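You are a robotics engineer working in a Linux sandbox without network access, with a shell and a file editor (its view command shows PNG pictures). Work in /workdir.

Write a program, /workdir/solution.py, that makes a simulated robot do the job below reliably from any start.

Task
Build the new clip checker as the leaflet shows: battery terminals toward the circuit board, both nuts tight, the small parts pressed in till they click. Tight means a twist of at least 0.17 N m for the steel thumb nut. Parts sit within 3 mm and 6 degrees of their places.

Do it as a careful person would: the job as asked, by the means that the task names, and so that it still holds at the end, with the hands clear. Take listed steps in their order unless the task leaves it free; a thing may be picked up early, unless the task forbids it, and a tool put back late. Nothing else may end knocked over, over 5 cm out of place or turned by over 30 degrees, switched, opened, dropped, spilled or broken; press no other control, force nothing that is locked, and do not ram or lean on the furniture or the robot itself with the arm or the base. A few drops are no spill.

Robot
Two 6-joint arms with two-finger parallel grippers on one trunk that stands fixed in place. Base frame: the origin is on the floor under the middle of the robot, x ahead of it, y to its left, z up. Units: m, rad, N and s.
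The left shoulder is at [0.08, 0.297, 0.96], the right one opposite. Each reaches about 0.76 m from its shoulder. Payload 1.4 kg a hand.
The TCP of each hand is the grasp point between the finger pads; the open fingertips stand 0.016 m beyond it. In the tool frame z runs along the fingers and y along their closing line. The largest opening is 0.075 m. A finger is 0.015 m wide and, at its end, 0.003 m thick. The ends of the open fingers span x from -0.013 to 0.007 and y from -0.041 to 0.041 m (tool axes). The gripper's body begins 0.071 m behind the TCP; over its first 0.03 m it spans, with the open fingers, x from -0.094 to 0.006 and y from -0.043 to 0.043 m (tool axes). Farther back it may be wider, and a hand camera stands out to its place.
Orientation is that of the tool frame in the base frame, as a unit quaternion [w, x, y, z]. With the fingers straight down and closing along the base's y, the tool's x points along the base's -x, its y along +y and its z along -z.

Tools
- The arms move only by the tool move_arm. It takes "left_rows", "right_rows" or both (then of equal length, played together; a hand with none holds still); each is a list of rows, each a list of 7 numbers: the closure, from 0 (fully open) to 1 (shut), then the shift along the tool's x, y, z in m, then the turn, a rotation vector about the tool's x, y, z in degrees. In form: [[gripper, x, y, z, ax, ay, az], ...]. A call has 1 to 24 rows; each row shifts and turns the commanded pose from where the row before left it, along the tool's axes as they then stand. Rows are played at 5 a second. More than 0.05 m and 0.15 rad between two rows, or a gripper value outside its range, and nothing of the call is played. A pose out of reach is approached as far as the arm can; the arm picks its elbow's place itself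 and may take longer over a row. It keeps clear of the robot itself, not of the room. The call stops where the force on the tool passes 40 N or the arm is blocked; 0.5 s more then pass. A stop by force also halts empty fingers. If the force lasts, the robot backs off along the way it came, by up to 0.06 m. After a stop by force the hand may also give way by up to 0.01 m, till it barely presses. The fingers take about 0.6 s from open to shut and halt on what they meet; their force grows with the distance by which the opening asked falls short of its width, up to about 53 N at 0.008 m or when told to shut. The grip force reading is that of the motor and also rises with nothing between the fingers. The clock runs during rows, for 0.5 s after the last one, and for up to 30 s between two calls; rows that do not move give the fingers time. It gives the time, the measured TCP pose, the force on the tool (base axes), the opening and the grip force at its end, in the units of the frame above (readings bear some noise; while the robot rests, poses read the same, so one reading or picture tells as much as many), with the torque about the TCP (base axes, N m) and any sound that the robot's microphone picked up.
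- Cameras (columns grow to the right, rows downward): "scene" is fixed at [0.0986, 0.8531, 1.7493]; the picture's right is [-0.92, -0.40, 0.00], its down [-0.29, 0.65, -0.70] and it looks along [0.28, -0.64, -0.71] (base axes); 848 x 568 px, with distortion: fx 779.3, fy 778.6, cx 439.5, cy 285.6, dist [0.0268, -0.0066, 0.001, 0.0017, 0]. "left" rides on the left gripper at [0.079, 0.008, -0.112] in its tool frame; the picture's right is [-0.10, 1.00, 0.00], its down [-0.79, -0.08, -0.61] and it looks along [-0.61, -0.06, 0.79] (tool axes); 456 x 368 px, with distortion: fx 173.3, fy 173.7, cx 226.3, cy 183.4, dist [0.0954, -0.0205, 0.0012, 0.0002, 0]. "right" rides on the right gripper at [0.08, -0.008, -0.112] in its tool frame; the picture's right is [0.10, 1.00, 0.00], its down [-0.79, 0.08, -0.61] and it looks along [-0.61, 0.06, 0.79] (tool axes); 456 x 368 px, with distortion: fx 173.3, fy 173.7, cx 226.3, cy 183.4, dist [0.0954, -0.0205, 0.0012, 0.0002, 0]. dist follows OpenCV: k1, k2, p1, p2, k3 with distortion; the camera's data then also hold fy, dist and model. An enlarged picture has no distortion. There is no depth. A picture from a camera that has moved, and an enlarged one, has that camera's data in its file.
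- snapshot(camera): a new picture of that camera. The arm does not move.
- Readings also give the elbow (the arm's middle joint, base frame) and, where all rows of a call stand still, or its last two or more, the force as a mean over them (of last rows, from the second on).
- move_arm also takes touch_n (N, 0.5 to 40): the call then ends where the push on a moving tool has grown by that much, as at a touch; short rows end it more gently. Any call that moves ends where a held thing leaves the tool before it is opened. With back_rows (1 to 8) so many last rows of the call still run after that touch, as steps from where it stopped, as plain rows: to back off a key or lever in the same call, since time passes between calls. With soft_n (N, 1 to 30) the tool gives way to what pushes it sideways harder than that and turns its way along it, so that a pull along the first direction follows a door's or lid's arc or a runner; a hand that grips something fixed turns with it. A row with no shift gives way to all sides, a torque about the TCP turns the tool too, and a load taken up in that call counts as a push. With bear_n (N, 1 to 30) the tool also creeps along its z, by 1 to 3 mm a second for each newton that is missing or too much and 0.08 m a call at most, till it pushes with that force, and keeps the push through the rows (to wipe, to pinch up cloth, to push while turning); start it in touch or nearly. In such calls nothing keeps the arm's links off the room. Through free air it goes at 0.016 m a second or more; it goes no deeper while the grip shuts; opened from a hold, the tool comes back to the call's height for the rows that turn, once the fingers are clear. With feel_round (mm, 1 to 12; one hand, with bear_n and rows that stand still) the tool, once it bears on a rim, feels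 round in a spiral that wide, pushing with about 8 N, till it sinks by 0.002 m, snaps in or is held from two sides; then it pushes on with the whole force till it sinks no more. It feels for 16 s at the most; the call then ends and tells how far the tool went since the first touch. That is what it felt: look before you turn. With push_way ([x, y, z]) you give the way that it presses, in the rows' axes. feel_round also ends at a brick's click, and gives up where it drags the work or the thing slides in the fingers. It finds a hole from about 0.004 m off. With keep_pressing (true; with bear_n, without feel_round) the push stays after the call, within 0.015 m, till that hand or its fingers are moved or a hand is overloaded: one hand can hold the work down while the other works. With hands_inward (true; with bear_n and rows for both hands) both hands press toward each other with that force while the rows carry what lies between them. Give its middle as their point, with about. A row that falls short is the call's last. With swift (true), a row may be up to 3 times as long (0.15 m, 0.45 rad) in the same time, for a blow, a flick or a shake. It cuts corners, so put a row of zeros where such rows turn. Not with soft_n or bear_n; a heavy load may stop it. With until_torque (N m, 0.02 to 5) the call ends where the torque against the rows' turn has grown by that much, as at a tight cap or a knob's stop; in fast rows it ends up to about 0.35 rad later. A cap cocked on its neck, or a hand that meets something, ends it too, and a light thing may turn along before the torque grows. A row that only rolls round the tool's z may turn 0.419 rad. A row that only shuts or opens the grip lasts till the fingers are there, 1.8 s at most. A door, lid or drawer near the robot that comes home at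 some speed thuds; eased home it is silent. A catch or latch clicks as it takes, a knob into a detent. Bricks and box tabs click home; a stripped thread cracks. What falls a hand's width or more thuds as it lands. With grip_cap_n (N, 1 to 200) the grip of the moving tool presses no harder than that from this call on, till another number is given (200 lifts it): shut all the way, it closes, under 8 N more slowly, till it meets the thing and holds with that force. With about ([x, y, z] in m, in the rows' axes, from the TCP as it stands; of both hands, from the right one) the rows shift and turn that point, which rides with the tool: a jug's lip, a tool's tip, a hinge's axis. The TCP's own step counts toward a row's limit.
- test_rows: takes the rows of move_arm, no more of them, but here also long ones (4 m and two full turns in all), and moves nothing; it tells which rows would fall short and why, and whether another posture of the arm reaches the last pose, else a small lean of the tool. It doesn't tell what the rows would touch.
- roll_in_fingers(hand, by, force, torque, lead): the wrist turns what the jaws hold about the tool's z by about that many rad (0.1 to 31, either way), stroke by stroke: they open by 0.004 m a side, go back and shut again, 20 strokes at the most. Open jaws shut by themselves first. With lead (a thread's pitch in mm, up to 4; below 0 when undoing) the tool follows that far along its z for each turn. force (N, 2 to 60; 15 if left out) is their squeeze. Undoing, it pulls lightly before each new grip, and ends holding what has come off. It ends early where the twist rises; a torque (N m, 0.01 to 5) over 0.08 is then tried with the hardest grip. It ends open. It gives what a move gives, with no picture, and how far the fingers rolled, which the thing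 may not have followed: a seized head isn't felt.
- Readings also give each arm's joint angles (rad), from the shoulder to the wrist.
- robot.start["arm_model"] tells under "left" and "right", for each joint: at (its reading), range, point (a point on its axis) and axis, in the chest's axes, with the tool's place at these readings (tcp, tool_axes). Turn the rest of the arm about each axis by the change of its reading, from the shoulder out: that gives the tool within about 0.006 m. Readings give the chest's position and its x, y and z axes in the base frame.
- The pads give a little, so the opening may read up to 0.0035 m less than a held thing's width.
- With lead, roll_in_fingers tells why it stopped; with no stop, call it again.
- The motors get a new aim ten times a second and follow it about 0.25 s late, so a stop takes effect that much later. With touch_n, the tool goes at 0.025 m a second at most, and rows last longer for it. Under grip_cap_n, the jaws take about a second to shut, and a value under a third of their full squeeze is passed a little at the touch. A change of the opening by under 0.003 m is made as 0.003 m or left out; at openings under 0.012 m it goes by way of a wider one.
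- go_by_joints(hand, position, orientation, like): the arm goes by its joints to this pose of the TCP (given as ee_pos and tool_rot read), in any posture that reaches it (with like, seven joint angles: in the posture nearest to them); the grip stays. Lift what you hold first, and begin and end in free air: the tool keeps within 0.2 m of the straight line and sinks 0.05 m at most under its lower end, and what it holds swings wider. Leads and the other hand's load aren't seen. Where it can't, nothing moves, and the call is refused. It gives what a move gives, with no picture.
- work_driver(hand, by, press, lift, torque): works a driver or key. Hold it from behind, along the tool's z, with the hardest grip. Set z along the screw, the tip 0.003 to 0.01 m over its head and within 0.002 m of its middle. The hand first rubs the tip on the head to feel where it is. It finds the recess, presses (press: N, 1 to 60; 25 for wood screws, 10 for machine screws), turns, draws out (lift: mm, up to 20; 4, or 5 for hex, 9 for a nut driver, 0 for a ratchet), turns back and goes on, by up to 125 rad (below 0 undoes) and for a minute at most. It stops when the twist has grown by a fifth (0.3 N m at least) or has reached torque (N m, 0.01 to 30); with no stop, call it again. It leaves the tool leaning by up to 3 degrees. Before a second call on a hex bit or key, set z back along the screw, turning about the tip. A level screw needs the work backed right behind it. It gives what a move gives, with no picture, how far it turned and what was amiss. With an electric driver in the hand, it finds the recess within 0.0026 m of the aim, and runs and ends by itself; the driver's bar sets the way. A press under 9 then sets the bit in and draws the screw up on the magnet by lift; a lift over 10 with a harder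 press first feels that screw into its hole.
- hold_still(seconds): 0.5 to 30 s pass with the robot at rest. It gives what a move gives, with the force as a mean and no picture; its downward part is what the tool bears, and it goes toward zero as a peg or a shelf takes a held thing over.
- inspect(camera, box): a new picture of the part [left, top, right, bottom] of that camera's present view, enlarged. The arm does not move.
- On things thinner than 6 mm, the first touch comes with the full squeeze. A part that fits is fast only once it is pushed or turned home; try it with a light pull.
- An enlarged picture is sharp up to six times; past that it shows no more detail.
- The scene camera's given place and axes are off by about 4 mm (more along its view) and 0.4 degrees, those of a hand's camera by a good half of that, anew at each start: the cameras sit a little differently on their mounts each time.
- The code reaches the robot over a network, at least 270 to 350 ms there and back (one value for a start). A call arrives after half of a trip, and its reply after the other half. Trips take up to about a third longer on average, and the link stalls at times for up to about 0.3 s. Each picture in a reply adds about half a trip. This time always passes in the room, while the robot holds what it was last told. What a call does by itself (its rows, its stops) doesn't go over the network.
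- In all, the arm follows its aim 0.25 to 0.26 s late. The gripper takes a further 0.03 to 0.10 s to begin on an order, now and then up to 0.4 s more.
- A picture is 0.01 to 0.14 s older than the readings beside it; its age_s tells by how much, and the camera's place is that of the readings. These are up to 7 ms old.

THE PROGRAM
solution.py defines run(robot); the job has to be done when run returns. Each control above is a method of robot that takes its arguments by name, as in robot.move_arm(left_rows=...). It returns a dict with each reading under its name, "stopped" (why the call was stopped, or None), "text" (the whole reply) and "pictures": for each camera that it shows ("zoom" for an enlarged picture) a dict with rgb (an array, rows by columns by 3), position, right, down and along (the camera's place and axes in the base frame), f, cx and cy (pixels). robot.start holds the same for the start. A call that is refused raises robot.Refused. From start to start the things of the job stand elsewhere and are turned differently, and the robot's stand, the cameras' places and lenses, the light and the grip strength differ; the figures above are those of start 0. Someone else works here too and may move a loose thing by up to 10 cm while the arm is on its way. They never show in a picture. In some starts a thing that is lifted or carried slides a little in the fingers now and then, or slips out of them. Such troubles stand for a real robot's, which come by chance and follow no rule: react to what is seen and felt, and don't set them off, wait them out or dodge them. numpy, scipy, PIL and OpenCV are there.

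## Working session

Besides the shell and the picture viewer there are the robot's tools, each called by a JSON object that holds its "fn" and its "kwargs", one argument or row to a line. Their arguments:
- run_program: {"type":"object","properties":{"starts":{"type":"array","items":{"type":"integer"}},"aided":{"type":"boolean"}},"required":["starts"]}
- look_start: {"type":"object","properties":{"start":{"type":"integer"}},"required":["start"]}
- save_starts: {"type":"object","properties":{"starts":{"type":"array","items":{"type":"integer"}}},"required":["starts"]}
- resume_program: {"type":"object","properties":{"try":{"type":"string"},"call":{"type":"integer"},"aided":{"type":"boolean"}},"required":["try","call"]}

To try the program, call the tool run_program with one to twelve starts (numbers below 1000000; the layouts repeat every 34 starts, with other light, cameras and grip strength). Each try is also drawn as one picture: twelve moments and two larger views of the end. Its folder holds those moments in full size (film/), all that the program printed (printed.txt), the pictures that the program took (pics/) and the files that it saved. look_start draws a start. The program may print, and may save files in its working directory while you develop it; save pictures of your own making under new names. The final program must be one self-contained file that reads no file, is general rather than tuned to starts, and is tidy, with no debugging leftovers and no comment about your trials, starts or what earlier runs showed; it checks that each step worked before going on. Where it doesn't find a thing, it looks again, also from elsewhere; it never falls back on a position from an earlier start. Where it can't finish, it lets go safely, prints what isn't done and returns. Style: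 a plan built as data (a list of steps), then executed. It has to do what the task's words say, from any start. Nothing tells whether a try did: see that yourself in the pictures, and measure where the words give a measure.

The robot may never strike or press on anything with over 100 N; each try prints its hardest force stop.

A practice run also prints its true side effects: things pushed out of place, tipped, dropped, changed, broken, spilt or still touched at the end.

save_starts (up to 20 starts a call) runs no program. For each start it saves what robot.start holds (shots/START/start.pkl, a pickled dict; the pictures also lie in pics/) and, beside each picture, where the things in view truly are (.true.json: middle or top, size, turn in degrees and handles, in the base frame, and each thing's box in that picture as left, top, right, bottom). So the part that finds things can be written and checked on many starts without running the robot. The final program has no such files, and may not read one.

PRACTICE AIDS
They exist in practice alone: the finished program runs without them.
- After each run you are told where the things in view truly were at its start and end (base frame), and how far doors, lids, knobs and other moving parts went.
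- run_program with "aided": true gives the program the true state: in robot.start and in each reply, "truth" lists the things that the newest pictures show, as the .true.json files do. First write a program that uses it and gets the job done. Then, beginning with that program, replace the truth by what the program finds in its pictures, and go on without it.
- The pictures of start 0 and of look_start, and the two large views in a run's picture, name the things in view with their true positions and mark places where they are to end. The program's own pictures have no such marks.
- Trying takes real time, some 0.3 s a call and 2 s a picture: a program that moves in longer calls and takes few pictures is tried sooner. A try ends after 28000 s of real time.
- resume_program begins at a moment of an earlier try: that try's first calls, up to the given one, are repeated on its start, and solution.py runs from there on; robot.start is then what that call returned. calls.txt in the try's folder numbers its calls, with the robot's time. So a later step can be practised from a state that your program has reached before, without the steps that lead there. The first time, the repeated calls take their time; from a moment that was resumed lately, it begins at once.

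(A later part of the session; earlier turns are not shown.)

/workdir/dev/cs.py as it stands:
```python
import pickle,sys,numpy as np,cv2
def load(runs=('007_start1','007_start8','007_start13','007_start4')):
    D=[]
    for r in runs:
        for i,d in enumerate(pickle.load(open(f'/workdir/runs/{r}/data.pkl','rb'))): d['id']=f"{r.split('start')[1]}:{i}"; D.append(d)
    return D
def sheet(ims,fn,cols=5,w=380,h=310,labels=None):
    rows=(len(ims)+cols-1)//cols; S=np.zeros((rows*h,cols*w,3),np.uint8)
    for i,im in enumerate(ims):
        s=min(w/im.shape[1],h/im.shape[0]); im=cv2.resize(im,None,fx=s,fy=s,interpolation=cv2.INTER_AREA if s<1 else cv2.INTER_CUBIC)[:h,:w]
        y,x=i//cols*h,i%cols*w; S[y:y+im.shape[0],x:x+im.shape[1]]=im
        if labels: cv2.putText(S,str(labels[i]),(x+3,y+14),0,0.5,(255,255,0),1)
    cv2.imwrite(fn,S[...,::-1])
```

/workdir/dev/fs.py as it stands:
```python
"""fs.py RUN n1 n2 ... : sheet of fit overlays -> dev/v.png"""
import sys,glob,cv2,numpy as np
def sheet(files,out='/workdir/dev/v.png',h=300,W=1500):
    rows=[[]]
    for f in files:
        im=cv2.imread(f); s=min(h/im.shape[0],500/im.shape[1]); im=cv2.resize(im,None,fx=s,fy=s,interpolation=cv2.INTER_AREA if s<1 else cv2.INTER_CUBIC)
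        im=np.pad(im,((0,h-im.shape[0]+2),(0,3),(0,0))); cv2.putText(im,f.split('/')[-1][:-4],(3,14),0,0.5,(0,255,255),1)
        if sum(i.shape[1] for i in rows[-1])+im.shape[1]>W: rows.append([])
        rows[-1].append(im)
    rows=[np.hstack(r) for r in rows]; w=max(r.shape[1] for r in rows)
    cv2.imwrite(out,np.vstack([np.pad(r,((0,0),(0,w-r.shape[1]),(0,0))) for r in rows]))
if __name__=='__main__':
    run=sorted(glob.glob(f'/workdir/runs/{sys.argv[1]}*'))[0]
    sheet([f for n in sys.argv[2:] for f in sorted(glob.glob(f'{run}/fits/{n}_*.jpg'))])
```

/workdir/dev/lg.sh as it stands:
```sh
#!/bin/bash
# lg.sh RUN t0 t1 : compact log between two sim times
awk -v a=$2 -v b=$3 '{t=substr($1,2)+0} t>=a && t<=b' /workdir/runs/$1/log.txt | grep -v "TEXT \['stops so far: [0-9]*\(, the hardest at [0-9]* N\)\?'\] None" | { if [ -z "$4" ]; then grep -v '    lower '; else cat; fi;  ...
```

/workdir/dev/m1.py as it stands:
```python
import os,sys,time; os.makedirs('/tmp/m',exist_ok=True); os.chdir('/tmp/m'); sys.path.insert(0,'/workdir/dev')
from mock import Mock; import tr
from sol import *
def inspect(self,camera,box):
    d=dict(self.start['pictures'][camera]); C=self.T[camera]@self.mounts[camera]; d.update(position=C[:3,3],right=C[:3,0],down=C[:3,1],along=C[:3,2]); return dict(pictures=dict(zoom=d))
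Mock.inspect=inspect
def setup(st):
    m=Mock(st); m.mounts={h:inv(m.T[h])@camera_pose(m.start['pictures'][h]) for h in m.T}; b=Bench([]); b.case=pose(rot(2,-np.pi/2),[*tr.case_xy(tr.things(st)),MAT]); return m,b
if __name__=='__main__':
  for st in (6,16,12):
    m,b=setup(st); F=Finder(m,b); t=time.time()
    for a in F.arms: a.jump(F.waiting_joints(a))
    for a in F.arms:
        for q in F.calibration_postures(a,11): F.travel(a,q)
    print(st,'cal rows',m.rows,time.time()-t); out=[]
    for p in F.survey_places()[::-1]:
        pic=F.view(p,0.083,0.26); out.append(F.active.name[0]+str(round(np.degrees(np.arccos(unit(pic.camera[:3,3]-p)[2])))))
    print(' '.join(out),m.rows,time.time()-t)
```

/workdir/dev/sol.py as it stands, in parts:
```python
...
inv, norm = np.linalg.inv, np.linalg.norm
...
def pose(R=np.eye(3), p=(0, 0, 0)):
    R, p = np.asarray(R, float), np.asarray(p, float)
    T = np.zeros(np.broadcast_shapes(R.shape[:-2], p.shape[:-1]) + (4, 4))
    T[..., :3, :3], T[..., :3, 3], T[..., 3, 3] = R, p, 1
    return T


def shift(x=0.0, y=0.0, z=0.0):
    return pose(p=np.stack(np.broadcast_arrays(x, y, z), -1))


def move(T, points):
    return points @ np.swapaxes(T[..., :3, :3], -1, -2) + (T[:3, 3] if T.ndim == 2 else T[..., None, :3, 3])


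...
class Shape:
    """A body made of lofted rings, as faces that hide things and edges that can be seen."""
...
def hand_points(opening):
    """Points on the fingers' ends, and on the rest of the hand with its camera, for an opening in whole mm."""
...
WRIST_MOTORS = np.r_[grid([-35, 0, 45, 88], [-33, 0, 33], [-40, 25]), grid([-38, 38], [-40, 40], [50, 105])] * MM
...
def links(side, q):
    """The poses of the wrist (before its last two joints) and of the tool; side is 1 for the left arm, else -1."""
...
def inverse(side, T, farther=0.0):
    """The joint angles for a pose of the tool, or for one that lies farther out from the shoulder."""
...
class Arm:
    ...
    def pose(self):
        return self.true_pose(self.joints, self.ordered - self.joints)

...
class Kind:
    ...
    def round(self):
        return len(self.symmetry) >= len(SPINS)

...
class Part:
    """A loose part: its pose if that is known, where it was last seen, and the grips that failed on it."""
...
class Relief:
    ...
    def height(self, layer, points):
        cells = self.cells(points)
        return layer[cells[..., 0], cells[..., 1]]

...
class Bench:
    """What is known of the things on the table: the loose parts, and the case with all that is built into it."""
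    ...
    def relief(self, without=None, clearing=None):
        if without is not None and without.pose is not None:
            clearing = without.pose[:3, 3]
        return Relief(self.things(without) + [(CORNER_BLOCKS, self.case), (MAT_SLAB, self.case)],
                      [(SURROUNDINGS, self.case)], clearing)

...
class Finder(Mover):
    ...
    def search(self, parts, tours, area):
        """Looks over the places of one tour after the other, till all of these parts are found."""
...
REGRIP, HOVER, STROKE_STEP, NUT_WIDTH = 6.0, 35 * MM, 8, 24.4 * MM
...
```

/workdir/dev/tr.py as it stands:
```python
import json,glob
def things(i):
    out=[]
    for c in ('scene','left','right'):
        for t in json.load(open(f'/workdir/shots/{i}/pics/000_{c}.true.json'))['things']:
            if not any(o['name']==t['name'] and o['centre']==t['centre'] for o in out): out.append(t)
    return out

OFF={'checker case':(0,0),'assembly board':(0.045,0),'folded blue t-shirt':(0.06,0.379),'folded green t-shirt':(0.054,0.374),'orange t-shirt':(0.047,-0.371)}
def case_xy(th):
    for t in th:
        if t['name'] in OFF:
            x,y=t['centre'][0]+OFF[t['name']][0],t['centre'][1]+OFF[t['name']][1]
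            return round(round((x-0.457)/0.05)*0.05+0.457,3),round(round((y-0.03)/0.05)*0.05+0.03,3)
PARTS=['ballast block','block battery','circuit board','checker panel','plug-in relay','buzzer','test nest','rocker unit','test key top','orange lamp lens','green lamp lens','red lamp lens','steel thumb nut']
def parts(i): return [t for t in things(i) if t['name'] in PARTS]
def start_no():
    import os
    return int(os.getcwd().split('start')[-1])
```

```bash
cd /workdir; W=165 dev/lg.sh 032_start17 1460 2420 | grep -v "press \|fit[0-9]* case\|held\|lowered" | head -60; echo; W=165 dev/lg.sh 032_start17 2913 3277 | grep -v "press " | head -60
```

```text
[1460s] shut: opening 14.5 of 16.0 moved [-0.01 -0.12 1.4 0.1 0.1 -0.32] grip force 49.9
[1463s] give False [368. -96. 757.7] tilt 90.0 lean 49.9994 o32 q [ 1. 0.67 2.11 -0.58 1.8 0.22]
[1489s] fit124 sight buzzer [172] share 0.71 len 142 at [366.8 -95.8 761.1] tilt 91.1 moved [0.2 0.54 3.45 0.52 0.95 0.09]
[1489s] ROUTE buzzer right cost 13.2126 [2.18 2.04 9. 0. ] direct True lean 40.0 o32 tip [2.37 0. 1.77]
[1513s] fit125 sight buzzer [173] share 0.60 len 106 at [363.7 -89.9 751.2] tilt 92.0 moved [-3.07 5.93 -6.46 1.13 1.73 -0.28]
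[1520s] TROUBLE the buzzer has moved
[1527s] lead buzzer 0.55 [364.24 -91.57 757.71]
[1535s] fit126 buzzer [175, 176] share 0.59 len 99 at [367.1 -91.7 753.5] tilt 91.5 lead buzzer ways [39.18 24.32 18.69 14.55] rivals {}
[1535s] missing []
[1535s] ROUTE buzzer right cost 16.2138 [5.18 2.04 9. 0. ] direct True lean 40.0006 o32 tip [2.37 0. 1.77]
[1555s] fit127 sight buzzer [177] share 0.59 len 105 at [363.9 -90.3 751.1] tilt 91.6 moved [-4.44 2.96 -6.62 0.6 1.56 -0.12]
[1572s] at grip: miss [ 1.43 0.81 7.31 0.47 -0.23 -0.03] F [-3.7 -2.1 11.6]
[1578s] TROUBLE the fingers do not get round the buzzer
[1586s] lead buzzer 0.57 [365.06 -92.26 757.24]
[1605s] fit128 buzzer [179, 180, 181] share 0.53 len 104 at [367.3 -90.4 753. ] tilt 90.3 lead buzzer ways [33.79 27.66 12.11 11.18] rivals {}
[1605s] missing []
[1605s] ROUTE buzzer right cost 18.0134 [0. 0.8 inf 0. ] direct False lean 0.0005 o32 tip [-5. 0. 1.]
[1625s] fit129 sight buzzer [182] share 0.48 len 111 at [364.9 -89.2 753.7] tilt 89.2 moved [-2.3 1.31 -3.92 0.44 -1.42 0.63]
[1637s] at grip: miss [-0.84 0.68 0.31 -0.08 0.05 0.03] F [-2.3 0. 3.1]
[1639s] shut: opening 14.7 of 16.0 moved [-3.86 -1.97 -0.21 -0.69 0.6 -0.03] grip force 49.8
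[1642s] give False [368. -96. 757.7] tilt 90.0 lean 0.5373 o32 q [0.57 0.73 1.68 0.66 1.56 0.23]
[1672s] fit132 sight buzzer [185] share 0.50 len 113 at [369.3 -94.6 754.8] tilt 89.3 moved [-1.09 -0.06 -2.93 -0.26 0.64 0.52]
[1672s] ROUTE buzzer left cost 11.2134 [2.68 1.63 6.9 0. ] direct True lean 45.0 o32 tip [2.47 0. 1.56]
[1690s] fit133 sight buzzer [186] share 0.66 len 107 at [370.3 -99.1 758.8] tilt 90.7 moved [ 1.01 -4.52 1.06 0.2 -0.72 -0.54]
[1708s] at grip: miss [ 0.35 -1.86 7.31 -0.27 -0.06 -0.1 ] F [-1. 3. 6.8]
[1712s] TROUBLE the fingers do not get round the buzzer
[1720s] lead buzzer 0.64 [370.86 -99.59 757.84]
[1748s] fit134 buzzer [188, 189, 190] share 0.61 len 95 at [371.3 -95.9 754.8] tilt 89.2 lead buzzer ways [39.27 33.03 22.32 19.23] rivals {}
[1748s] missing []
[1748s] ROUTE buzzer right cost 12.822 [1.79 1.6 inf 0. ] direct False lean 49.9989 o32 tip [-1.16 0. -2.44]
[1768s] fit135 sight buzzer [191] share 0.61 len 105 at [369.5 -93.6 755.5] tilt 89.8 moved [-1.97 2.25 -2.23 0.07 0.26 0.56]
[1780s] at grip: miss [ 0.53 0.55 -0.42 0.01 0.12 -0.19] F [0.7 0.2 1.5]
[1782s] shut: opening 14.5 of 16.0 moved [ 1.04 0.33 -0.18 0.1 0.06 -0.25] grip force 50.0
[1785s] give False [368. -96. 757.7] tilt 0.0 lean 40.1097 o32 q [ 1. 0.62 2.38 -0.18 2.21 -1.96]
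[1822s] fit138 sight buzzer [194] share 0.50 len 93 at [371.4 -91.1 757.5] tilt 0.3 moved [ 1.07 -0.13 -0.16 0.25 0. 0.16]
[1822s] ROUTE buzzer left cost 2.2612 [0.08 1.35 0.83 0. ] direct True lean 10.0 o32 tip [-3.62 0. 0.12]
[1843s] fit139 sight buzzer [195] share 0.80 len 99 at [369.7 -98.8 760.1] tilt 1.0 moved [-1.66 -7.75 2.44 -0.97 0.05 3.33]
[1857s] at grip: miss [-0.29 0.41 1.27 -0.09 -0.02 -0.12] F [ 6. -5.8 -1.3]
[1859s] shut: opening 14.7 of 16.0 moved [-0.96 0.27 1.48 0.19 0.1 -0.21] grip force 49.7
[1862s] give True [488.76 -17.23 771.2 ] tilt 0.0 lean 10.2051 o32 q [0.52 1.07 0.99 0.95 1.39 1.83]
[1942s] fit153 measure buzzer [207, 208] share 0.74 len 86 at [488.6 -17.4 770.8] tilt 0.2 off [ 0.19 -0.18 -0.4 -0.13 -0.2 -0. ]
[1989s] TEXT ['heard: snap'] None
[1995s] STEP 4 relay cpu 206.6897 real 3118.634
[1995s] ROUTE relay left cost 15.8026 [0. 0.32 inf 0. ] direct False lean 0.0017 o35 tip [-5. 0. -0.]
[2036s] fit155 sight relay [210] share 0.76 len 123 at [278.3 -2.7 748.4] tilt 88.5 moved [ 2.61 -0.81 0.86 -0.52 1.69 0.16]
[2049s] at grip: miss [ 0.51 0.14 1.18 -0.06 -0.05 -0.03] F [0.1 0.6 1. ]
[2052s] shut: opening 18.1 of 19.0 moved [ 0.09 0.5 0.69 0.1 0.02 -0.06] grip force 50.4
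[2055s] give False [368. 160. 757.2] tilt 90.0 lean 0.375 o35 q [0.36 0.6 1.93 0.54 1.55 0.7 ]
[2085s] fit158 sight relay [213] share 0.78 len 123 at [368. 160.7 757.4] tilt 88.4 moved [ 1.24 0.66 0.19 -0.44 1.49 -0.35]
[2085s] ROUTE relay left cost 9.536 [2.2 0.68 6.66 0. ] direct True lean 45.0 o35 tip [-0.71 0. 0.71]
[2100s] fit159 sight relay [214] share 0.74 len 119 at [369.6 158.2 760.2] tilt 89.9 moved [ 1.59 -2.5 3. -0.02 0.1 0.49]
[2116s] at grip: miss [ 0.98 0.44 1.08 -0.38 -0.22 0.01] F [-0.3 -2.3 -1.7]
[2118s] shut: opening 18.1 of 19.0 moved [ 0.58 -0.11 0.75 -0.11 -0.13 -0.09] grip force 49.6
[2121s] give False [368. -96. 758.7] tilt 0.0 lean 43.5262 o35 q [1.12 0.83 1.6 0.28 2.24 1.02]
[2165s] fit162 sight relay [217] share 0.50 len 127 at [399.8 -91.3 758. ] tilt 6.0 moved [29.57 4.11 -0.67 -4.22 -4.33 3.5 ]
[2165s] ROUTE relay left cost 5.6917 [0.59 0.44 4.67 0. ] direct True lean 28.0 o35 tip [3.12 0. 0.53]
[2169s] fit163 sight relay [218] share 0.59 len 134 at [390.7 -92. 758.5] tilt 4.4 moved [-9.16 -0.73 -0.19 -0.63 -4.38 11.29]
[2175s] TROUBLE the relay has moved
[2181s] lead relay 0.81 [389.77 -93.61 761.08]
[2194s] fit164 relay [220, 221] share 0.78 len 132 at [389. -93.8 758.3] tilt 90.1 lead relay ways [76.72 60.45 45.78 43.64] rivals {}

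[2913s] STEP 5 panel cpu 317.6017 real 4449.7239
[2913s] ROUTE panel left cost 3.6306 [0.08 1.01 2.54 0. ] direct True lean 9.9995 o538 tip [-25. 12.26 6.97]
[2936s] fit220 sight panel [277] share 0.60 len 2796 at [515.1 228.6 748.2] tilt 0.2 moved [-1.19 2.39 -1.47 0.16 0.09 -0.19]
[2951s] at grip: miss [ 0.46 0.13 0.74 -0.08 -0.06 -0.01] F [ 1. -0.8 0.4]
[2953s] shut: opening 37.2 of 37.8 moved [-0.17 0.12 -0.17 -0.02 0.02 -0.04] grip force 50.3
[2956s] fit221 held panel [278] share 0.57 len 2602 at [518.5 228.8 793.1] tilt 0.4 moved [ 0.41 -0.11 -0.42 0.04 0. -0.24] o372
[2956s] give True [503.15 27.68 790.84] tilt 3.0 lean 13.0025 o538 q [0.51 1.02 0.94 0.91 1.67 0.5 ]
[2964s] fit222 held panel [279] share 0.54 len 2588 at [504.6 30.2 838.3] tilt 2.8 moved [ 0.17 0.05 -0.05 0.02 -0.15 -0.02] o372
[2964s] fit223 case [280] share 0.68 len 1420 at [502.9 27.9 749.4] tilt 0.6 moved [-0.3 0.26 -0.34 -0.57 -0.04 0. ]
[2970s] fit224 held panel [281] share 0.56 len 2590 at [502.5 29.6 821.3] tilt 2.1 moved [ 0.07 0.02 -0.04 -0.01 0.07 0. ] o372
[2970s] fit225 case [282] share 0.75 len 820 at [502.9 28.2 749.9] tilt 0.3 moved [-0.27 0.49 0.17 -0.16 -0.26 0.09]
[2982s] lowered 16.4813 miss [-0.17 0.23 16.48]
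[2985s] fit226 held panel [283] share 0.54 len 2593 at [505.8 27.5 828.4] tilt 3.4 moved [-0.07 -0.01 0.07 0.04 -0.04 0.03] o372
[2985s] fit227 case [284] share 0.68 len 1400 at [502.7 29.2 748.3] tilt 0.5 moved [-0.48 1.48 -1.41 -0.51 -0. -0.04]
[3001s] lowered 12.9885 miss [ 0.19 -0.59 12.99]
[3003s] fit228 held panel [285] share 0.54 len 2585 at [505.7 30. 828.8] tilt 3.2 moved [ 0. -0. 0.04 -0.01 0.04 0.03] o372
[3003s] fit229 case [286] share 0.68 len 1388 at [502.5 29.2 748.1] tilt 0.6 moved [-0.67 1.48 -1.57 -0.6 0.07 0.03]
[3014s] lowered 17.3266 miss [-1.07 -0.91 17.33]
[3016s] fit230 held panel [287] share 0.56 len 2588 at [503.6 29. 822.5] tilt 2.6 moved [ 0.03 0.01 -0.04 -0.01 -0.02 0.01] o372
[3016s] fit231 case [288] share 0.71 len 1186 at [501.9 28.4 748.5] tilt 0.2 moved [-1.24 0.73 -1.19 -0.13 -0.14 -0.08]
[3025s] lowered 20.6027 miss [ 0.06 -0.95 20.6 ]
[3027s] fit232 held panel [289] share 0.55 len 2585 at [503.4 29. 827.3] tilt 3.0 moved [ 0.02 -0.01 0.01 -0.03 -0. -0.02] o372
[3027s] fit233 case [290] share 0.70 len 1275 at [503.1 29.8 749.1] tilt 0.3 moved [-0.09 2.08 -0.55 -0.05 -0.27 0.08]
[3037s] lowered 17.8351 miss [ 0.62 -0. 17.84]
[3040s] fit234 held panel [291] share 0.54 len 2593 at [504.9 28.3 828.7] tilt 3.5 moved [-0.02 0. -0. 0.02 -0.03 0.02] o372
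[3040s] fit235 case [292] share 0.67 len 1397 at [502.6 29.4 748.2] tilt 0.6 moved [-0.53 1.77 -1.45 -0.55 0.01 -0.01]
[3048s] lowered 25.7206 miss [ 1.89 -1.18 25.72]
[3069s] TROUBLE the panel does not go into its place
[3074s] lead panel 0.63 [518.74 228.39 749.93]
[3087s] fit236 panel [294, 295] share 0.62 len 2500 at [518.4 229.5 747.8] tilt 0.3 lead panel ways [1039.28] rivals {}
[3087s] missing []
[3087s] ROUTE panel left cost 6.1547 [1.83 2.54 1.78 0. ] direct True lean 0.0014 o517 tip [-12. 18. 6.]
[3094s] fit237 sight panel [296] share 0.64 len 2454 at [519.2 228.1 748. ] tilt 0.1 moved [ 0.63 -1.39 -1.68 0. 0.12 0.04]
[3107s] at grip: miss [-0.27 -0.46 -0.61 0.1 0.17 -0.21] F [ 3.7 0.1 -0.3]
[3110s] shut: opening 35.3 of 35.7 moved [-0.12 0.62 -0.37 -0.03 0.11 -0.03] grip force 49.6
[3113s] fit238 held panel [297] share 0.60 len 2207 at [523.4 226.5 799.2] tilt 0.6 moved [ 0.73 -0.09 0.07 -0.15 -0.19 -0.1 ] o353
[3113s] give True [503.15 27.68 791.89] tilt 3.0 lean 3.1904 o517 q [0.43 1.01 0.97 1.06 1.5 2. ]
[3124s] fit239 held panel [298] share 0.62 len 2207 at [503.6 30.6 832.9] tilt 2.4 moved [ 0.01 0.03 -0.15 0.01 -0.04 0. ] o353
[3124s] fit240 case [299] share 0.00 len 0 at [503.1 27.7 749.7] tilt 0.0 moved [0. 0. 0. 0. 0. 0.]
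[3151s] TEXT ['stops so far: 1, the hardest at 40 N', 'stopped in row 11 (left hand): the force on the tool passed its limit at 40 N (the readings are from after the
[3152s] TEXT ['stops so far: 2, the hardest at 40 N', 'stopped in row 1 (left hand): the force on the tool passed its limit at 40 N (the readings are from after the 
[3152s] TROUBLE the case does not show where it was
[3156s] TEXT ['stops so far: 3, the hardest at 40 N', 'stopped in row 3 (left hand): the force on the tool passed its limit at 40 N (the readings are from after the 
[3179s] lead panel 0.65 [521.84 229.68 749.96]
[3192s] fit241 panel [304, 305] share 0.60 len 2468 at [521.8 226.8 750. ] tilt 0.4 lead panel ways [981.57] rivals {}
[3192s] missing []
[3192s] ROUTE panel left cost 6.6351 [3.08 1.01 2.54 0. ] direct True lean 9.9995 o538 tip [-25. 12.26 6.97]
[3199s] fit242 sight panel [306] share 0.60 len 2768 at [521.5 228.3 748.1] tilt 0.2 moved [-0.3 1.64 -1.56 0.12 0.1 0.25]
[3215s] at grip: miss [-0.47 0.04 0.36 0.03 0.09 -0.03] F [-2.5 1.1 0.9]
[3217s] shut: opening 37.2 of 37.8 moved [ 0.26 -0.26 0.58 0.02 0.08 -0.04] grip force 49.7
[3220s] fit243 held panel [307] share 0.55 len 2585 at [519.3 228.1 777.1] tilt 0.8 moved [ 0.16 -0.04 0.87 0.01 0. -0.07] o372
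[3220s] give True [503.15 27.68 790.84] tilt 3.0 lean 13.0025 o538 q [0.51 1.01 0.94 0.91 1.67 0.5 ]
[3228s] fit244 held panel [308] share 0.56 len 2579 at [501.1 31.5 821.4] tilt 2.3 moved [ 0.16 0.04 -0.03 0.06 -0.07 0.02] o372
[3228s] fit245 case [309] share 0.76 len 796 at [502.3 29. 748.9] tilt 0.3 moved [-0.88 1.35 -0.76 0. -0.29 -0.01]
[3233s] fit246 held panel [310] share 0.56 len 2574 at [499.2 30.8 807.2] tilt 2.7 moved [-0.08 -0.04 0.12 -0. -0.03 -0.01] o372
[3233s] fit247 case [311] share 0.63 len 547 at [502.1 28.4 750.1] tilt 0.3 moved [-1.04 0.75 0.39 0.07 0.27 0.05]
[3263s] lowered -1.7468 miss [ 0.03 -1.14 -1.75]
[3269s] fit248 case [312] share 0.41 len 1706 at [501.3 27.5 754.2] tilt 0.6 moved [-1.87 -0.19 4.52 0.26 0.58 0.22]
[3277s] fit249 case [313] share 0.47 len 1406 at [507. 30.2 760.7] tilt 0.4 moved [ 3.81 2.57 11.05 -0.38 0.04 0.27]
[3277s] fit250 measure panel [312, 313] share 0.48 len 1985 at [504. 27.6 782.2] tilt 1.3 off [ 0.07 0.85 -5.51 0.49 -1.22 -0.45]
```

```bash
cd /workdir; python3 dev/fs.py 032_start17 125 127 133 129 248 249 250 162; grep -h -B2 "measure panel" runs/0{28,32}_*/log.txt | cut -c1-170 | sed 's/  */ /g' | grep -v TEXT | grep -v '^--'
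```

```text
[1307s c612] fit84 case pics [137] share 0.56 len 288 at [440.9 24.1 748.9] tilt 0.1 moved [-0.64 -0.33 -0.81 -0.12 -0.01 0.02]
[1314s c615] fit85 case pics [138] share 0.58 len 416 at [440. 25.9 750.6] tilt 0.1 moved [-1.55 1.46 0.91 -0.12 0.05 -0.11]
[1314s c615] fit86 measure panel pics [137, 138] share 0.54 len 2389 at [442.1 23.5 789.1] tilt 0.1 off [ 0.99 0.55 1.45 -0.01 -0.13 -0.37]
[1109s c519] fit69 case pics [121] share 0.62 len 511 at [407.7 -21. 749.6] tilt 0.2 moved [-0.36 0.5 -0.13 0.15 -0.07 -0.28]
[1117s c522] fit70 case pics [122] share 0.75 len 562 at [406.6 -21.6 752. ] tilt 0.2 moved [-1.39 -0.07 2.29 0.21 0.13 -0.42]
[1117s c522] fit71 measure panel pics [121, 122] share 0.61 len 2313 at [408. -21.1 788.6] tilt 0.8 off [-0.36 -0.09 0.92 -0.26 -0.8 0. ]
[1250s c565] fit83 case pics [137] share 0.54 len 1462 at [409.1 83.8 753.8] tilt 0.9 moved [-0.22 -1.5 4.1 -0.23 -0.83 -0.18]
[1259s c568] fit84 case pics [138] share 0.69 len 306 at [407.7 84.9 749.4] tilt 0.2 moved [-1.66 -0.34 -0.28 -0.06 0.24 -0.38]
[1259s c568] fit85 measure panel pics [137, 138] share 0.60 len 2645 at [409.3 84.8 785.5] tilt 0.6 off [ 0.48 -0.03 -2.17 -0.38 0.42 0.01]
[1506s c735] fit98 case pics [151] share 0.75 len 315 at [513.1 -66.9 751.2] tilt 0.1 moved [ 1.37 1.59 1.46 -0.09 0.01 0.16]
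[1511s c737] fit99 case pics [152] share 0.63 len 443 at [511.6 -68.2 749.8] tilt 1.4 moved [-0.13 0.28 0.13 -1.38 0.04 -0.53]
[1511s c737] fit100 measure panel pics [151, 152] share 0.22 len 2342 at [512.9 -68.3 784.4] tilt 3.2 off [-0.16 1.19 -3.28 -3.23 0.26 -0. ]
[1280s c609] fit88 case pics [144] share 0.70 len 579 at [408.3 89.7 751. ] tilt 0.7 moved [1.13 1.55 1.28 0.68 0.24 0.13]
[1287s c612] fit89 case pics [145] share 0.71 len 496 at [408.1 88.3 749.2] tilt 1.4 moved [ 1. 0.14 -0.54 1.37 -0.03 -0.22]
[1287s c612] fit90 measure panel pics [144, 145] share 0.58 len 2308 at [406.9 88. 788.6] tilt 1.1 off [ 0.17 -0.25 0.89 0.28 -1.08 0.04]
[3277s c1699] fit249 case pics [313] share 0.47 len 1406 at [507. 30.2 760.7] tilt 0.4 moved [ 3.81 2.57 11.05 -0.38 0.04 0.27]
[3277s c1699] fit250 measure panel pics [312, 313] share 0.48 len 1985 at [504. 27.6 782.2] tilt 1.3 off [ 0.07 0.85 -5.51 0.49 -1.22 -0.45]
[1889s c910] fit134 case pics [185] share 0.40 len 1724 at [515.1 30.7 754.2] tilt 0.3 moved [-0.33 -2.21 4.53 -0.13 0.3 -0.19]
[1898s c913] fit135 case pics [186] share 0.42 len 1417 at [515.8 32.3 754.6] tilt 0.4 moved [ 0.4 -0.6 4.93 -0.04 -0.44 -0.18]
[1898s c913] fit136 measure panel pics [185, 186] share 0.53 len 1950 at [515.7 32.5 783.3] tilt 0.3 off [ 0.34 0.33 -4.42 0.09 0.25 0.06]
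[1449s c742] fit96 case pics [147] share 0.46 len 1617 at [558.6 73.8 758.1] tilt 0.5 moved [ 2.08 0.93 8.42 -0.38 -0.34 -0.19]
[1449s c742] fit97 measure panel pics [146, 147] share 0.51 len 2336 at [557.6 73.4 783.9] tilt 1.3 off [-0.59 1.12 -3.82 -1.26 0.12 0.14]
[1120s c539] fit73 case pics [128] share 0.42 len 1316 at [465.3 127.9 756.6] tilt 0.9 moved [ 0.47 3.5 6.94 0.86 0.19 -0.03]
[1127s c542] fit74 case pics [129] share 0.65 len 472 at [464.2 124.3 750. ] tilt 0.3 moved [-0.59 -0.09 0.26 0.08 0.27 -0.52]
[1127s c542] fit75 measure panel pics [128, 129] share 0.46 len 2085 at [466.5 125.4 784.9] tilt 1.9 off [-1.09 1.67 -2.83 1.31 1.32 0.85]
```

View /workdir/dev/v.png

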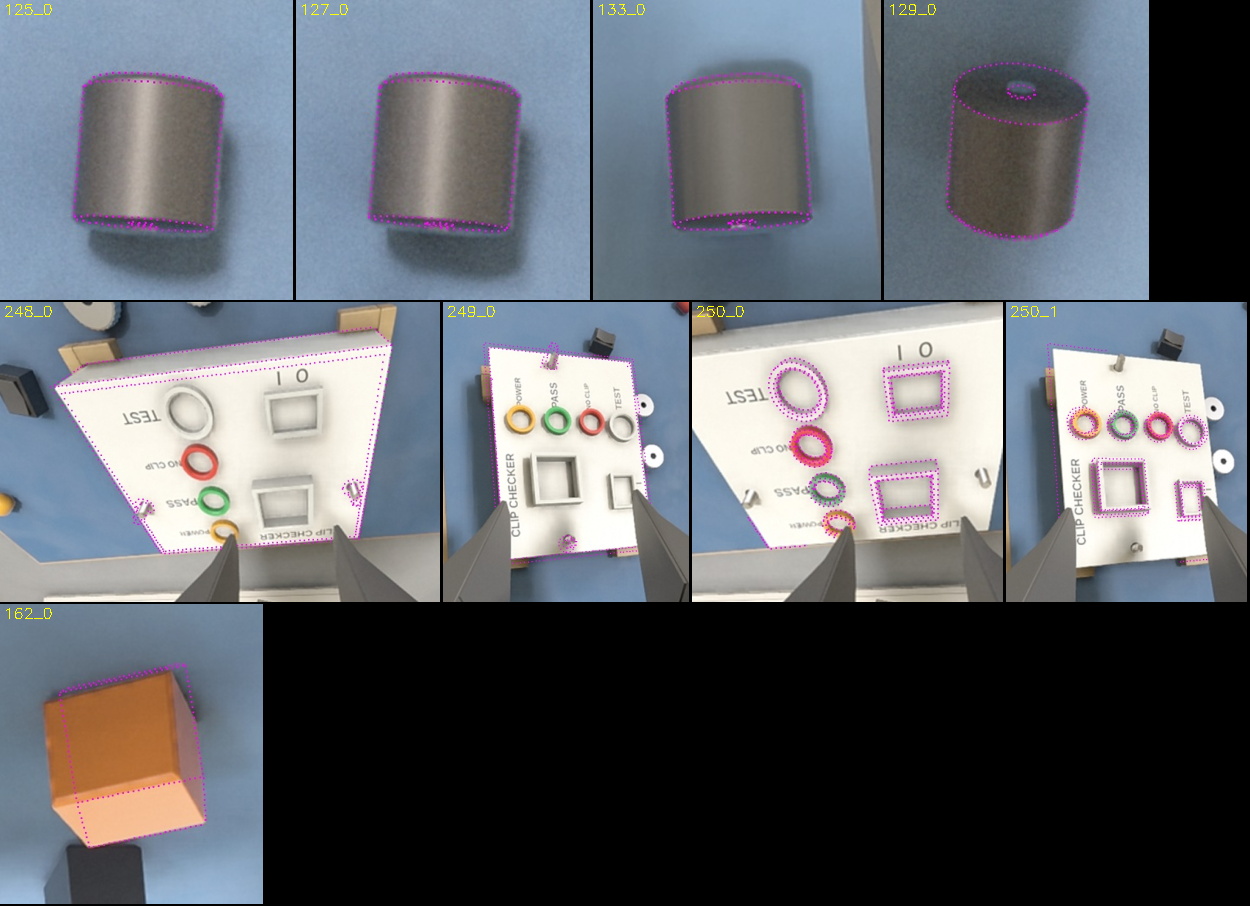

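```bash
cd /workdir/dev; cat t41.py | head -30; cat > t54.py <<'EOF'
from sv import *
run='/workdir/runs/032_start17'
S=pickle.load(open(run+'/state/3.pkl','rb'))
b=Bench([Part(n,T) for n,T in S['parts'] if n!='buzzer']); b.case=S['case']; b.assembly=Shape(*S['lofts'])
rel=b.relief()
print([(p.name,(p.pose[:3,3]*1e3).round(0)) for p in b.parts])
for n in (177,186,191,169):
    d=pickle.load(open(f'{run}/seen/{n}.pkl','rb')); side=1 if d['arm']=='left' else -1
    tool=shift(z=-HOVER)@d['tool']
    ends,rest=hand_points(32)
    print(n,d['arm'],'tcp',(tool[:3,3]*1e3).round(0),'z axis',tool[:3,2].round(2),'x axis',tool[:3,0].round(2),'q',d['joints'].round(2))
    for name,P,T in (('ends',ends,tool),('rest',rest,tool),('wrist',WRIST_MOTORS,links(side,inverse(side,tool))[0])):
        W=move(T,P); g=W[:,2]-rel.height(rel.wide,W); k=np.argsort(g)[:2]
        print('   ',name,[(round(g[i]*1e3,1),(P[i]*1e3).round(0).tolist(),(W[i]*1e3).round(0).tolist()) for i in k])
EOF
python3 t54.py
```

```text
from m1 import *
import pickle
def make(st,built):
    m=Mock(st); m.mounts={h:inv(m.T[h])@camera_pose(m.start['pictures'][h]) for h in m.T}
    F=Builder(m,Bench([Part(s.part) for s in PLAN])); load_state(F,f'/workdir/dry/{st}.pkl')
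    for step in PLAN[:built]: F.bench.build_in(F.choose(step),F.place_of(step))
    return F
def report(st,k,built):
    F=make(st,built); step=PLAN[k]; part=[p for p in F.bench.parts if p.name==step.part][0]; print('==',st,part.name,'built',built,'z axis',part.pose[:3,2].round(2),'x axis',part.pose[:3,0].round(2), move(inv(F.bench.case),part.pose[:3,3])*1e3)
    goal=F.bench.case@shift(*step.place)@shift(z=0) if 0 else None
    G=make(st,k); r=Route(F.arms,G.bench,G.choose(step),G.bench.case@G.place_of(step),(3,),0); print('finish',r.finish.min(1)); r.relief=F.bench.relief(part)
    T=part.pose
    if part.kind.round: T = T @ pose(rot(2, np.arctan2(T[2, 1], T[2, 0])))
    for sw in (0,-15,15,-30,30):
        poses=nudge(T,np.r_[0,0,0,0,0,sw*DEG])@r.alike
        tools=(poses[:,None]@r.seats).reshape(-1,4,4); w=np.tile(r.widths,len(poses)); ok=(tools[:,2,2]<-0.4)&(abs(tools[:,2,1])<0.75)
        print(' swivel',sw,'cost',r.efforts(poses,0.55)[0].min((0,2)),r.efforts(poses,0.55,-4.5e-3)[0].min((0,2)))
        for a in F.arms:
          for W in np.unique(r.widths):
            t=tools[ok&(w==W)&(a.leeway(tools)>0.02)]
            if not len(t): continue
            ends,rest=r.relief.room(a,t,W+0.006,r.relief.exact); j=np.argmax(np.minimum(ends,rest))
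            if min(ends[j],rest[j])>-0.006: print('   ',a.name,round(W*1e3),'lean',np.degrees(np.arccos(-t[j,2,2])).round(),'slope',t[j,2,1].round(2),'ends',(ends[j]*1e3).round(1),'rest',(rest[j]*1e3).round(1),'leeway',a.leeway(t[j]).round(2),a.leeway(shift(z=HOVER)@t[j]).round(2),a.rough_joints(t[j]))
if __name__=='__main__':
    report(5,13,0); report(5,13,13); report(12,5,5)
[('relay', array([276.,  -2., 748.])), ('panel', array([516., 226., 750.])), ('nut', array([416., -33., 757.])), ('nut', array([412.,  21., 757.])), ('key top', array([359., 311., 749.])), ('rocker', array([452., -99., 759.])), ('nest', array([313., 295., 758.])), ('red lens', array([ 336., -163.,  757.])), ('green lens', array([411., 220., 757.])), ('orange lens', array([ 524., -186.,  757.]))]
177 right tcp [374. -98. 766.] z axis [-0.5   0.41 -0.76] x axis [-0.58  0.49  0.64] q [0.26 1.03 1.3  1.21 1.01 0.84]
    ends [(np.float64(0.5), [-6.0, 19.0, 16.0], [382.0, -80.0, 750.0]), (np.float64(0.5), [-6.0, 16.0, 16.0], [380.0, -82.0, 750.0])]
    rest [(np.float64(1.3), [-45.0, 34.0, -38.0], [441.0, -110.0, 766.0]), (np.float64(2.9), [-94.0, 44.0, -62.0], [488.0, -136.0, 753.0])]
    wrist [(np.float64(40.4), [88.0, 0.0, -40.0], [542.0, -172.0, 790.0]), (np.float64(40.4), [88.0, 33.0, -40.0], [534.0, -140.0, 790.0])]
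186 left tcp [359. -99. 782.] z axis [ 0.66  0.24 -0.71] x axis [0.67 0.25 0.7 ] q [ 1.26  1.04  1.23  0.82  2.33 -1.51]
    ends [(np.float64(17.4), [-6.0, -19.0, 16.0], [360.0, -78.0, 767.0]), (np.float64(17.4), [-6.0, -16.0, 16.0], [361.0, -81.0, 767.0])]
    rest [(np.float64(19.9), [-94.0, -44.0, -62.0], [241.0, -96.0, 760.0]), (np.float64(20.1), [-94.0, -19.0, -62.0], [249.0, -118.0, 760.0])]
    wrist [(np.float64(57.5), [-38.0, -40.0, 50.0], [169.0, -127.0, 920.0]), (np.float64(89.1), [88.0, 0.0, -40.0], [249.0, -232.0, 829.0])]
191 right tcp [363. -96. 767.] z axis [ 0.72  0.25 -0.64] x axis [-0.61 -0.2  -0.77] q [ 0.7   0.26  2.63 -0.66  1.83  0.26]
    ends [(np.float64(1.5), [7.0, -19.0, 16.0], [377.0, -111.0, 751.0]), (np.float64(1.5), [7.0, -16.0, 16.0], [376.0, -108.0, 751.0])]
    rest [(np.float64(12.5), [100.0, -22.0, -98.0], [238.0, -162.0, 753.0]), (np.float64(12.6), [100.0, -8.0, -98.0], [234.0, -149.0, 753.0])]
    wrist [(np.float64(86.3), [-38.0, 40.0, 105.0], [164.0, -164.0, 948.0]), (np.float64(114.2), [-35.0, -33.0, -40.0], [295.0, -150.0, 854.0])]
169 left tcp [371. 159. 784.] z axis [ 0.55  0.33 -0.77] x axis [0.66 0.4  0.64] q [ 0.88  0.4   2.38  0.15  2.24 -1.76]
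    ends [(np.float64(18.7), [-6.0, -19.0, 16.0], [367.0, 178.0, 768.0]), (np.float64(18.8), [-6.0, -16.0, 16.0], [368.0, 176.0, 768.0])]
    rest [(np.float64(21.9), [-94.0, 44.0, -62.0], [298.0, 64.0, 772.0]), (np.float64(26.7), [-77.0, 19.0, -54.0], [301.0, 94.0, 776.0])]
    wrist [(np.float64(98.4), [-35.0, -33.0, -40.0], [207.0, 86.0, 838.0]), (np.float64(98.4), [-35.0, 0.0, -40.0], [232.0, 108.0, 838.0])]
```

```bash
cd /workdir/dev; cat > t55.py <<'EOF'
import re,glob,numpy as np,collections
D=collections.defaultdict(list)
for f in glob.glob('/workdir/runs/032_*/log.txt')+glob.glob('/workdir/runs/028_*/log.txt'):
    for l in open(f):
        m=re.search(r'fit\d+ (sight [a-z ]*?|case) pics \[(\d+)\] share (\S+) len (\d+) .*tilt (\S+) moved \[([^\]]*)\]',l)
        if m and (m[1]!='case' or int(m[4])>600):
            side='' if m[1]=='case' else ' side' if 60<float(m[5])<120 else ''
            D[re.sub('(red|green|orange) ','',m[1])+side].append(np.array(m[6].split(),float))
for k,v in sorted(D.items()):
    v=np.array(v); print(f'{k:24s} n{len(v):4d} z mean {v[:,2].mean():5.1f} sd {v[:,2].std():4.1f} pct',np.percentile(v[:,2],[0,5,50,95,100]).round(1),'lateral pct',np.percentile(np.hypot(v[:,0],v[:,1]),[50,95,100]).round(1),'turn',np.percentile(np.linalg.norm(v[:,3:],axis=1),[50,95,100]).round(1))
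EOF
python3 t55.py
```

```text
case                     n 626 z mean   0.2 sd  1.3 pct [-4.1 -1.7  0.1  1.9 11. ] lateral pct [ 1.5  3.5 13. ] turn [0.5 0.9 2.3]
sight ballast            n  39 z mean  -0.4 sd  1.0 pct [-3.5 -1.7 -0.2  0.6  2.5] lateral pct [1.1 4.3 6.3] turn [0.3 2.2 2.8]
sight battery            n  20 z mean  -0.8 sd  1.8 pct [-4.2 -3.5 -1.1  2.5  3. ] lateral pct [2.3 4.  7.5] turn [1.2 4.4 4.7]
sight buzzer             n  17 z mean   0.9 sd  2.2 pct [-3.1 -2.6  0.6  3.8  4. ] lateral pct [3.9 6.4 7.9] turn [1.4 3.8 4.1]
sight buzzer side        n  11 z mean  -2.5 sd  3.4 pct [-8.2 -7.4 -2.2  2.3  3.4] lateral pct [ 3.  11.8 17. ] turn [1.1 2.9 3.7]
sight circuit board      n  14 z mean  -0.9 sd  1.5 pct [-3.8 -3.1 -1.   1.2  1.7] lateral pct [1.5 3.8 4.5] turn [0.4 1.  1.2]
sight key top            n  32 z mean   0.2 sd  0.8 pct [-1.  -0.9  0.2  1.5  2.6] lateral pct [1.  3.5 4.5] turn [2.3 4.6 4.7]
sight key top side       n   1 z mean  -0.6 sd  0.0 pct [-0.6 -0.6 -0.6 -0.6 -0.6] lateral pct [1.5 1.5 1.5] turn [0.5 0.5 0.5]
sight lens               n  53 z mean   1.1 sd  2.6 pct [-6.6 -1.9  0.9  5.6  8.3] lateral pct [2.  5.9 7.4] turn [2.6 4.5 6.1]
sight lens side          n  31 z mean   0.6 sd  2.1 pct [-3.5 -3.2  0.9  3.9  4. ] lateral pct [1.2 3.3 4.3] turn [1.4 2.8 3.1]
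sight nest               n   7 z mean  -0.4 sd  0.3 pct [-0.8 -0.8 -0.4 -0.  -0. ] lateral pct [2.4 4.  4.5] turn [0.6 3.3 4. ]
sight nut                n 288 z mean   0.1 sd  0.9 pct [-6.4 -0.7 -0.   1.5  6.4] lateral pct [ 0.6  2.3 84.4] turn [1.5 4.2 9.4]
sight nut side           n   4 z mean   1.1 sd  1.0 pct [0.2 0.3 0.8 2.4 2.7] lateral pct [1.6 2.7 2.7] turn [0.7 0.9 0.9]
sight panel              n  19 z mean  -0.4 sd  1.6 pct [-2.  -1.8 -0.4  1.5  5.3] lateral pct [1.5 4.3 5.3] turn [0.3 0.7 1.2]
sight relay              n  16 z mean   0.7 sd  1.7 pct [-1.8 -1.6  0.6  3.6  4. ] lateral pct [ 1.9 14.4 29.9] turn [ 0.6  8.3 12.1]
sight relay side         n  17 z mean   1.5 sd  2.9 pct [-2.1 -2.1  0.5  6.7  6.9] lateral pct [2.9 4.8 5.3] turn [0.8 2.1 2.1]
sight rocker             n   3 z mean  -0.8 sd  1.3 pct [-2.6 -2.4 -0.1  0.3  0.3] lateral pct [1.5 2.8 3. ] turn [0.9 1.3 1.3]
sight rocker side        n   9 z mean  -0.2 sd  1.4 pct [-1.8 -1.7 -0.7  2.   2.8] lateral pct [2.4 3.2 3.3] turn [1.  2.  2.1]
```

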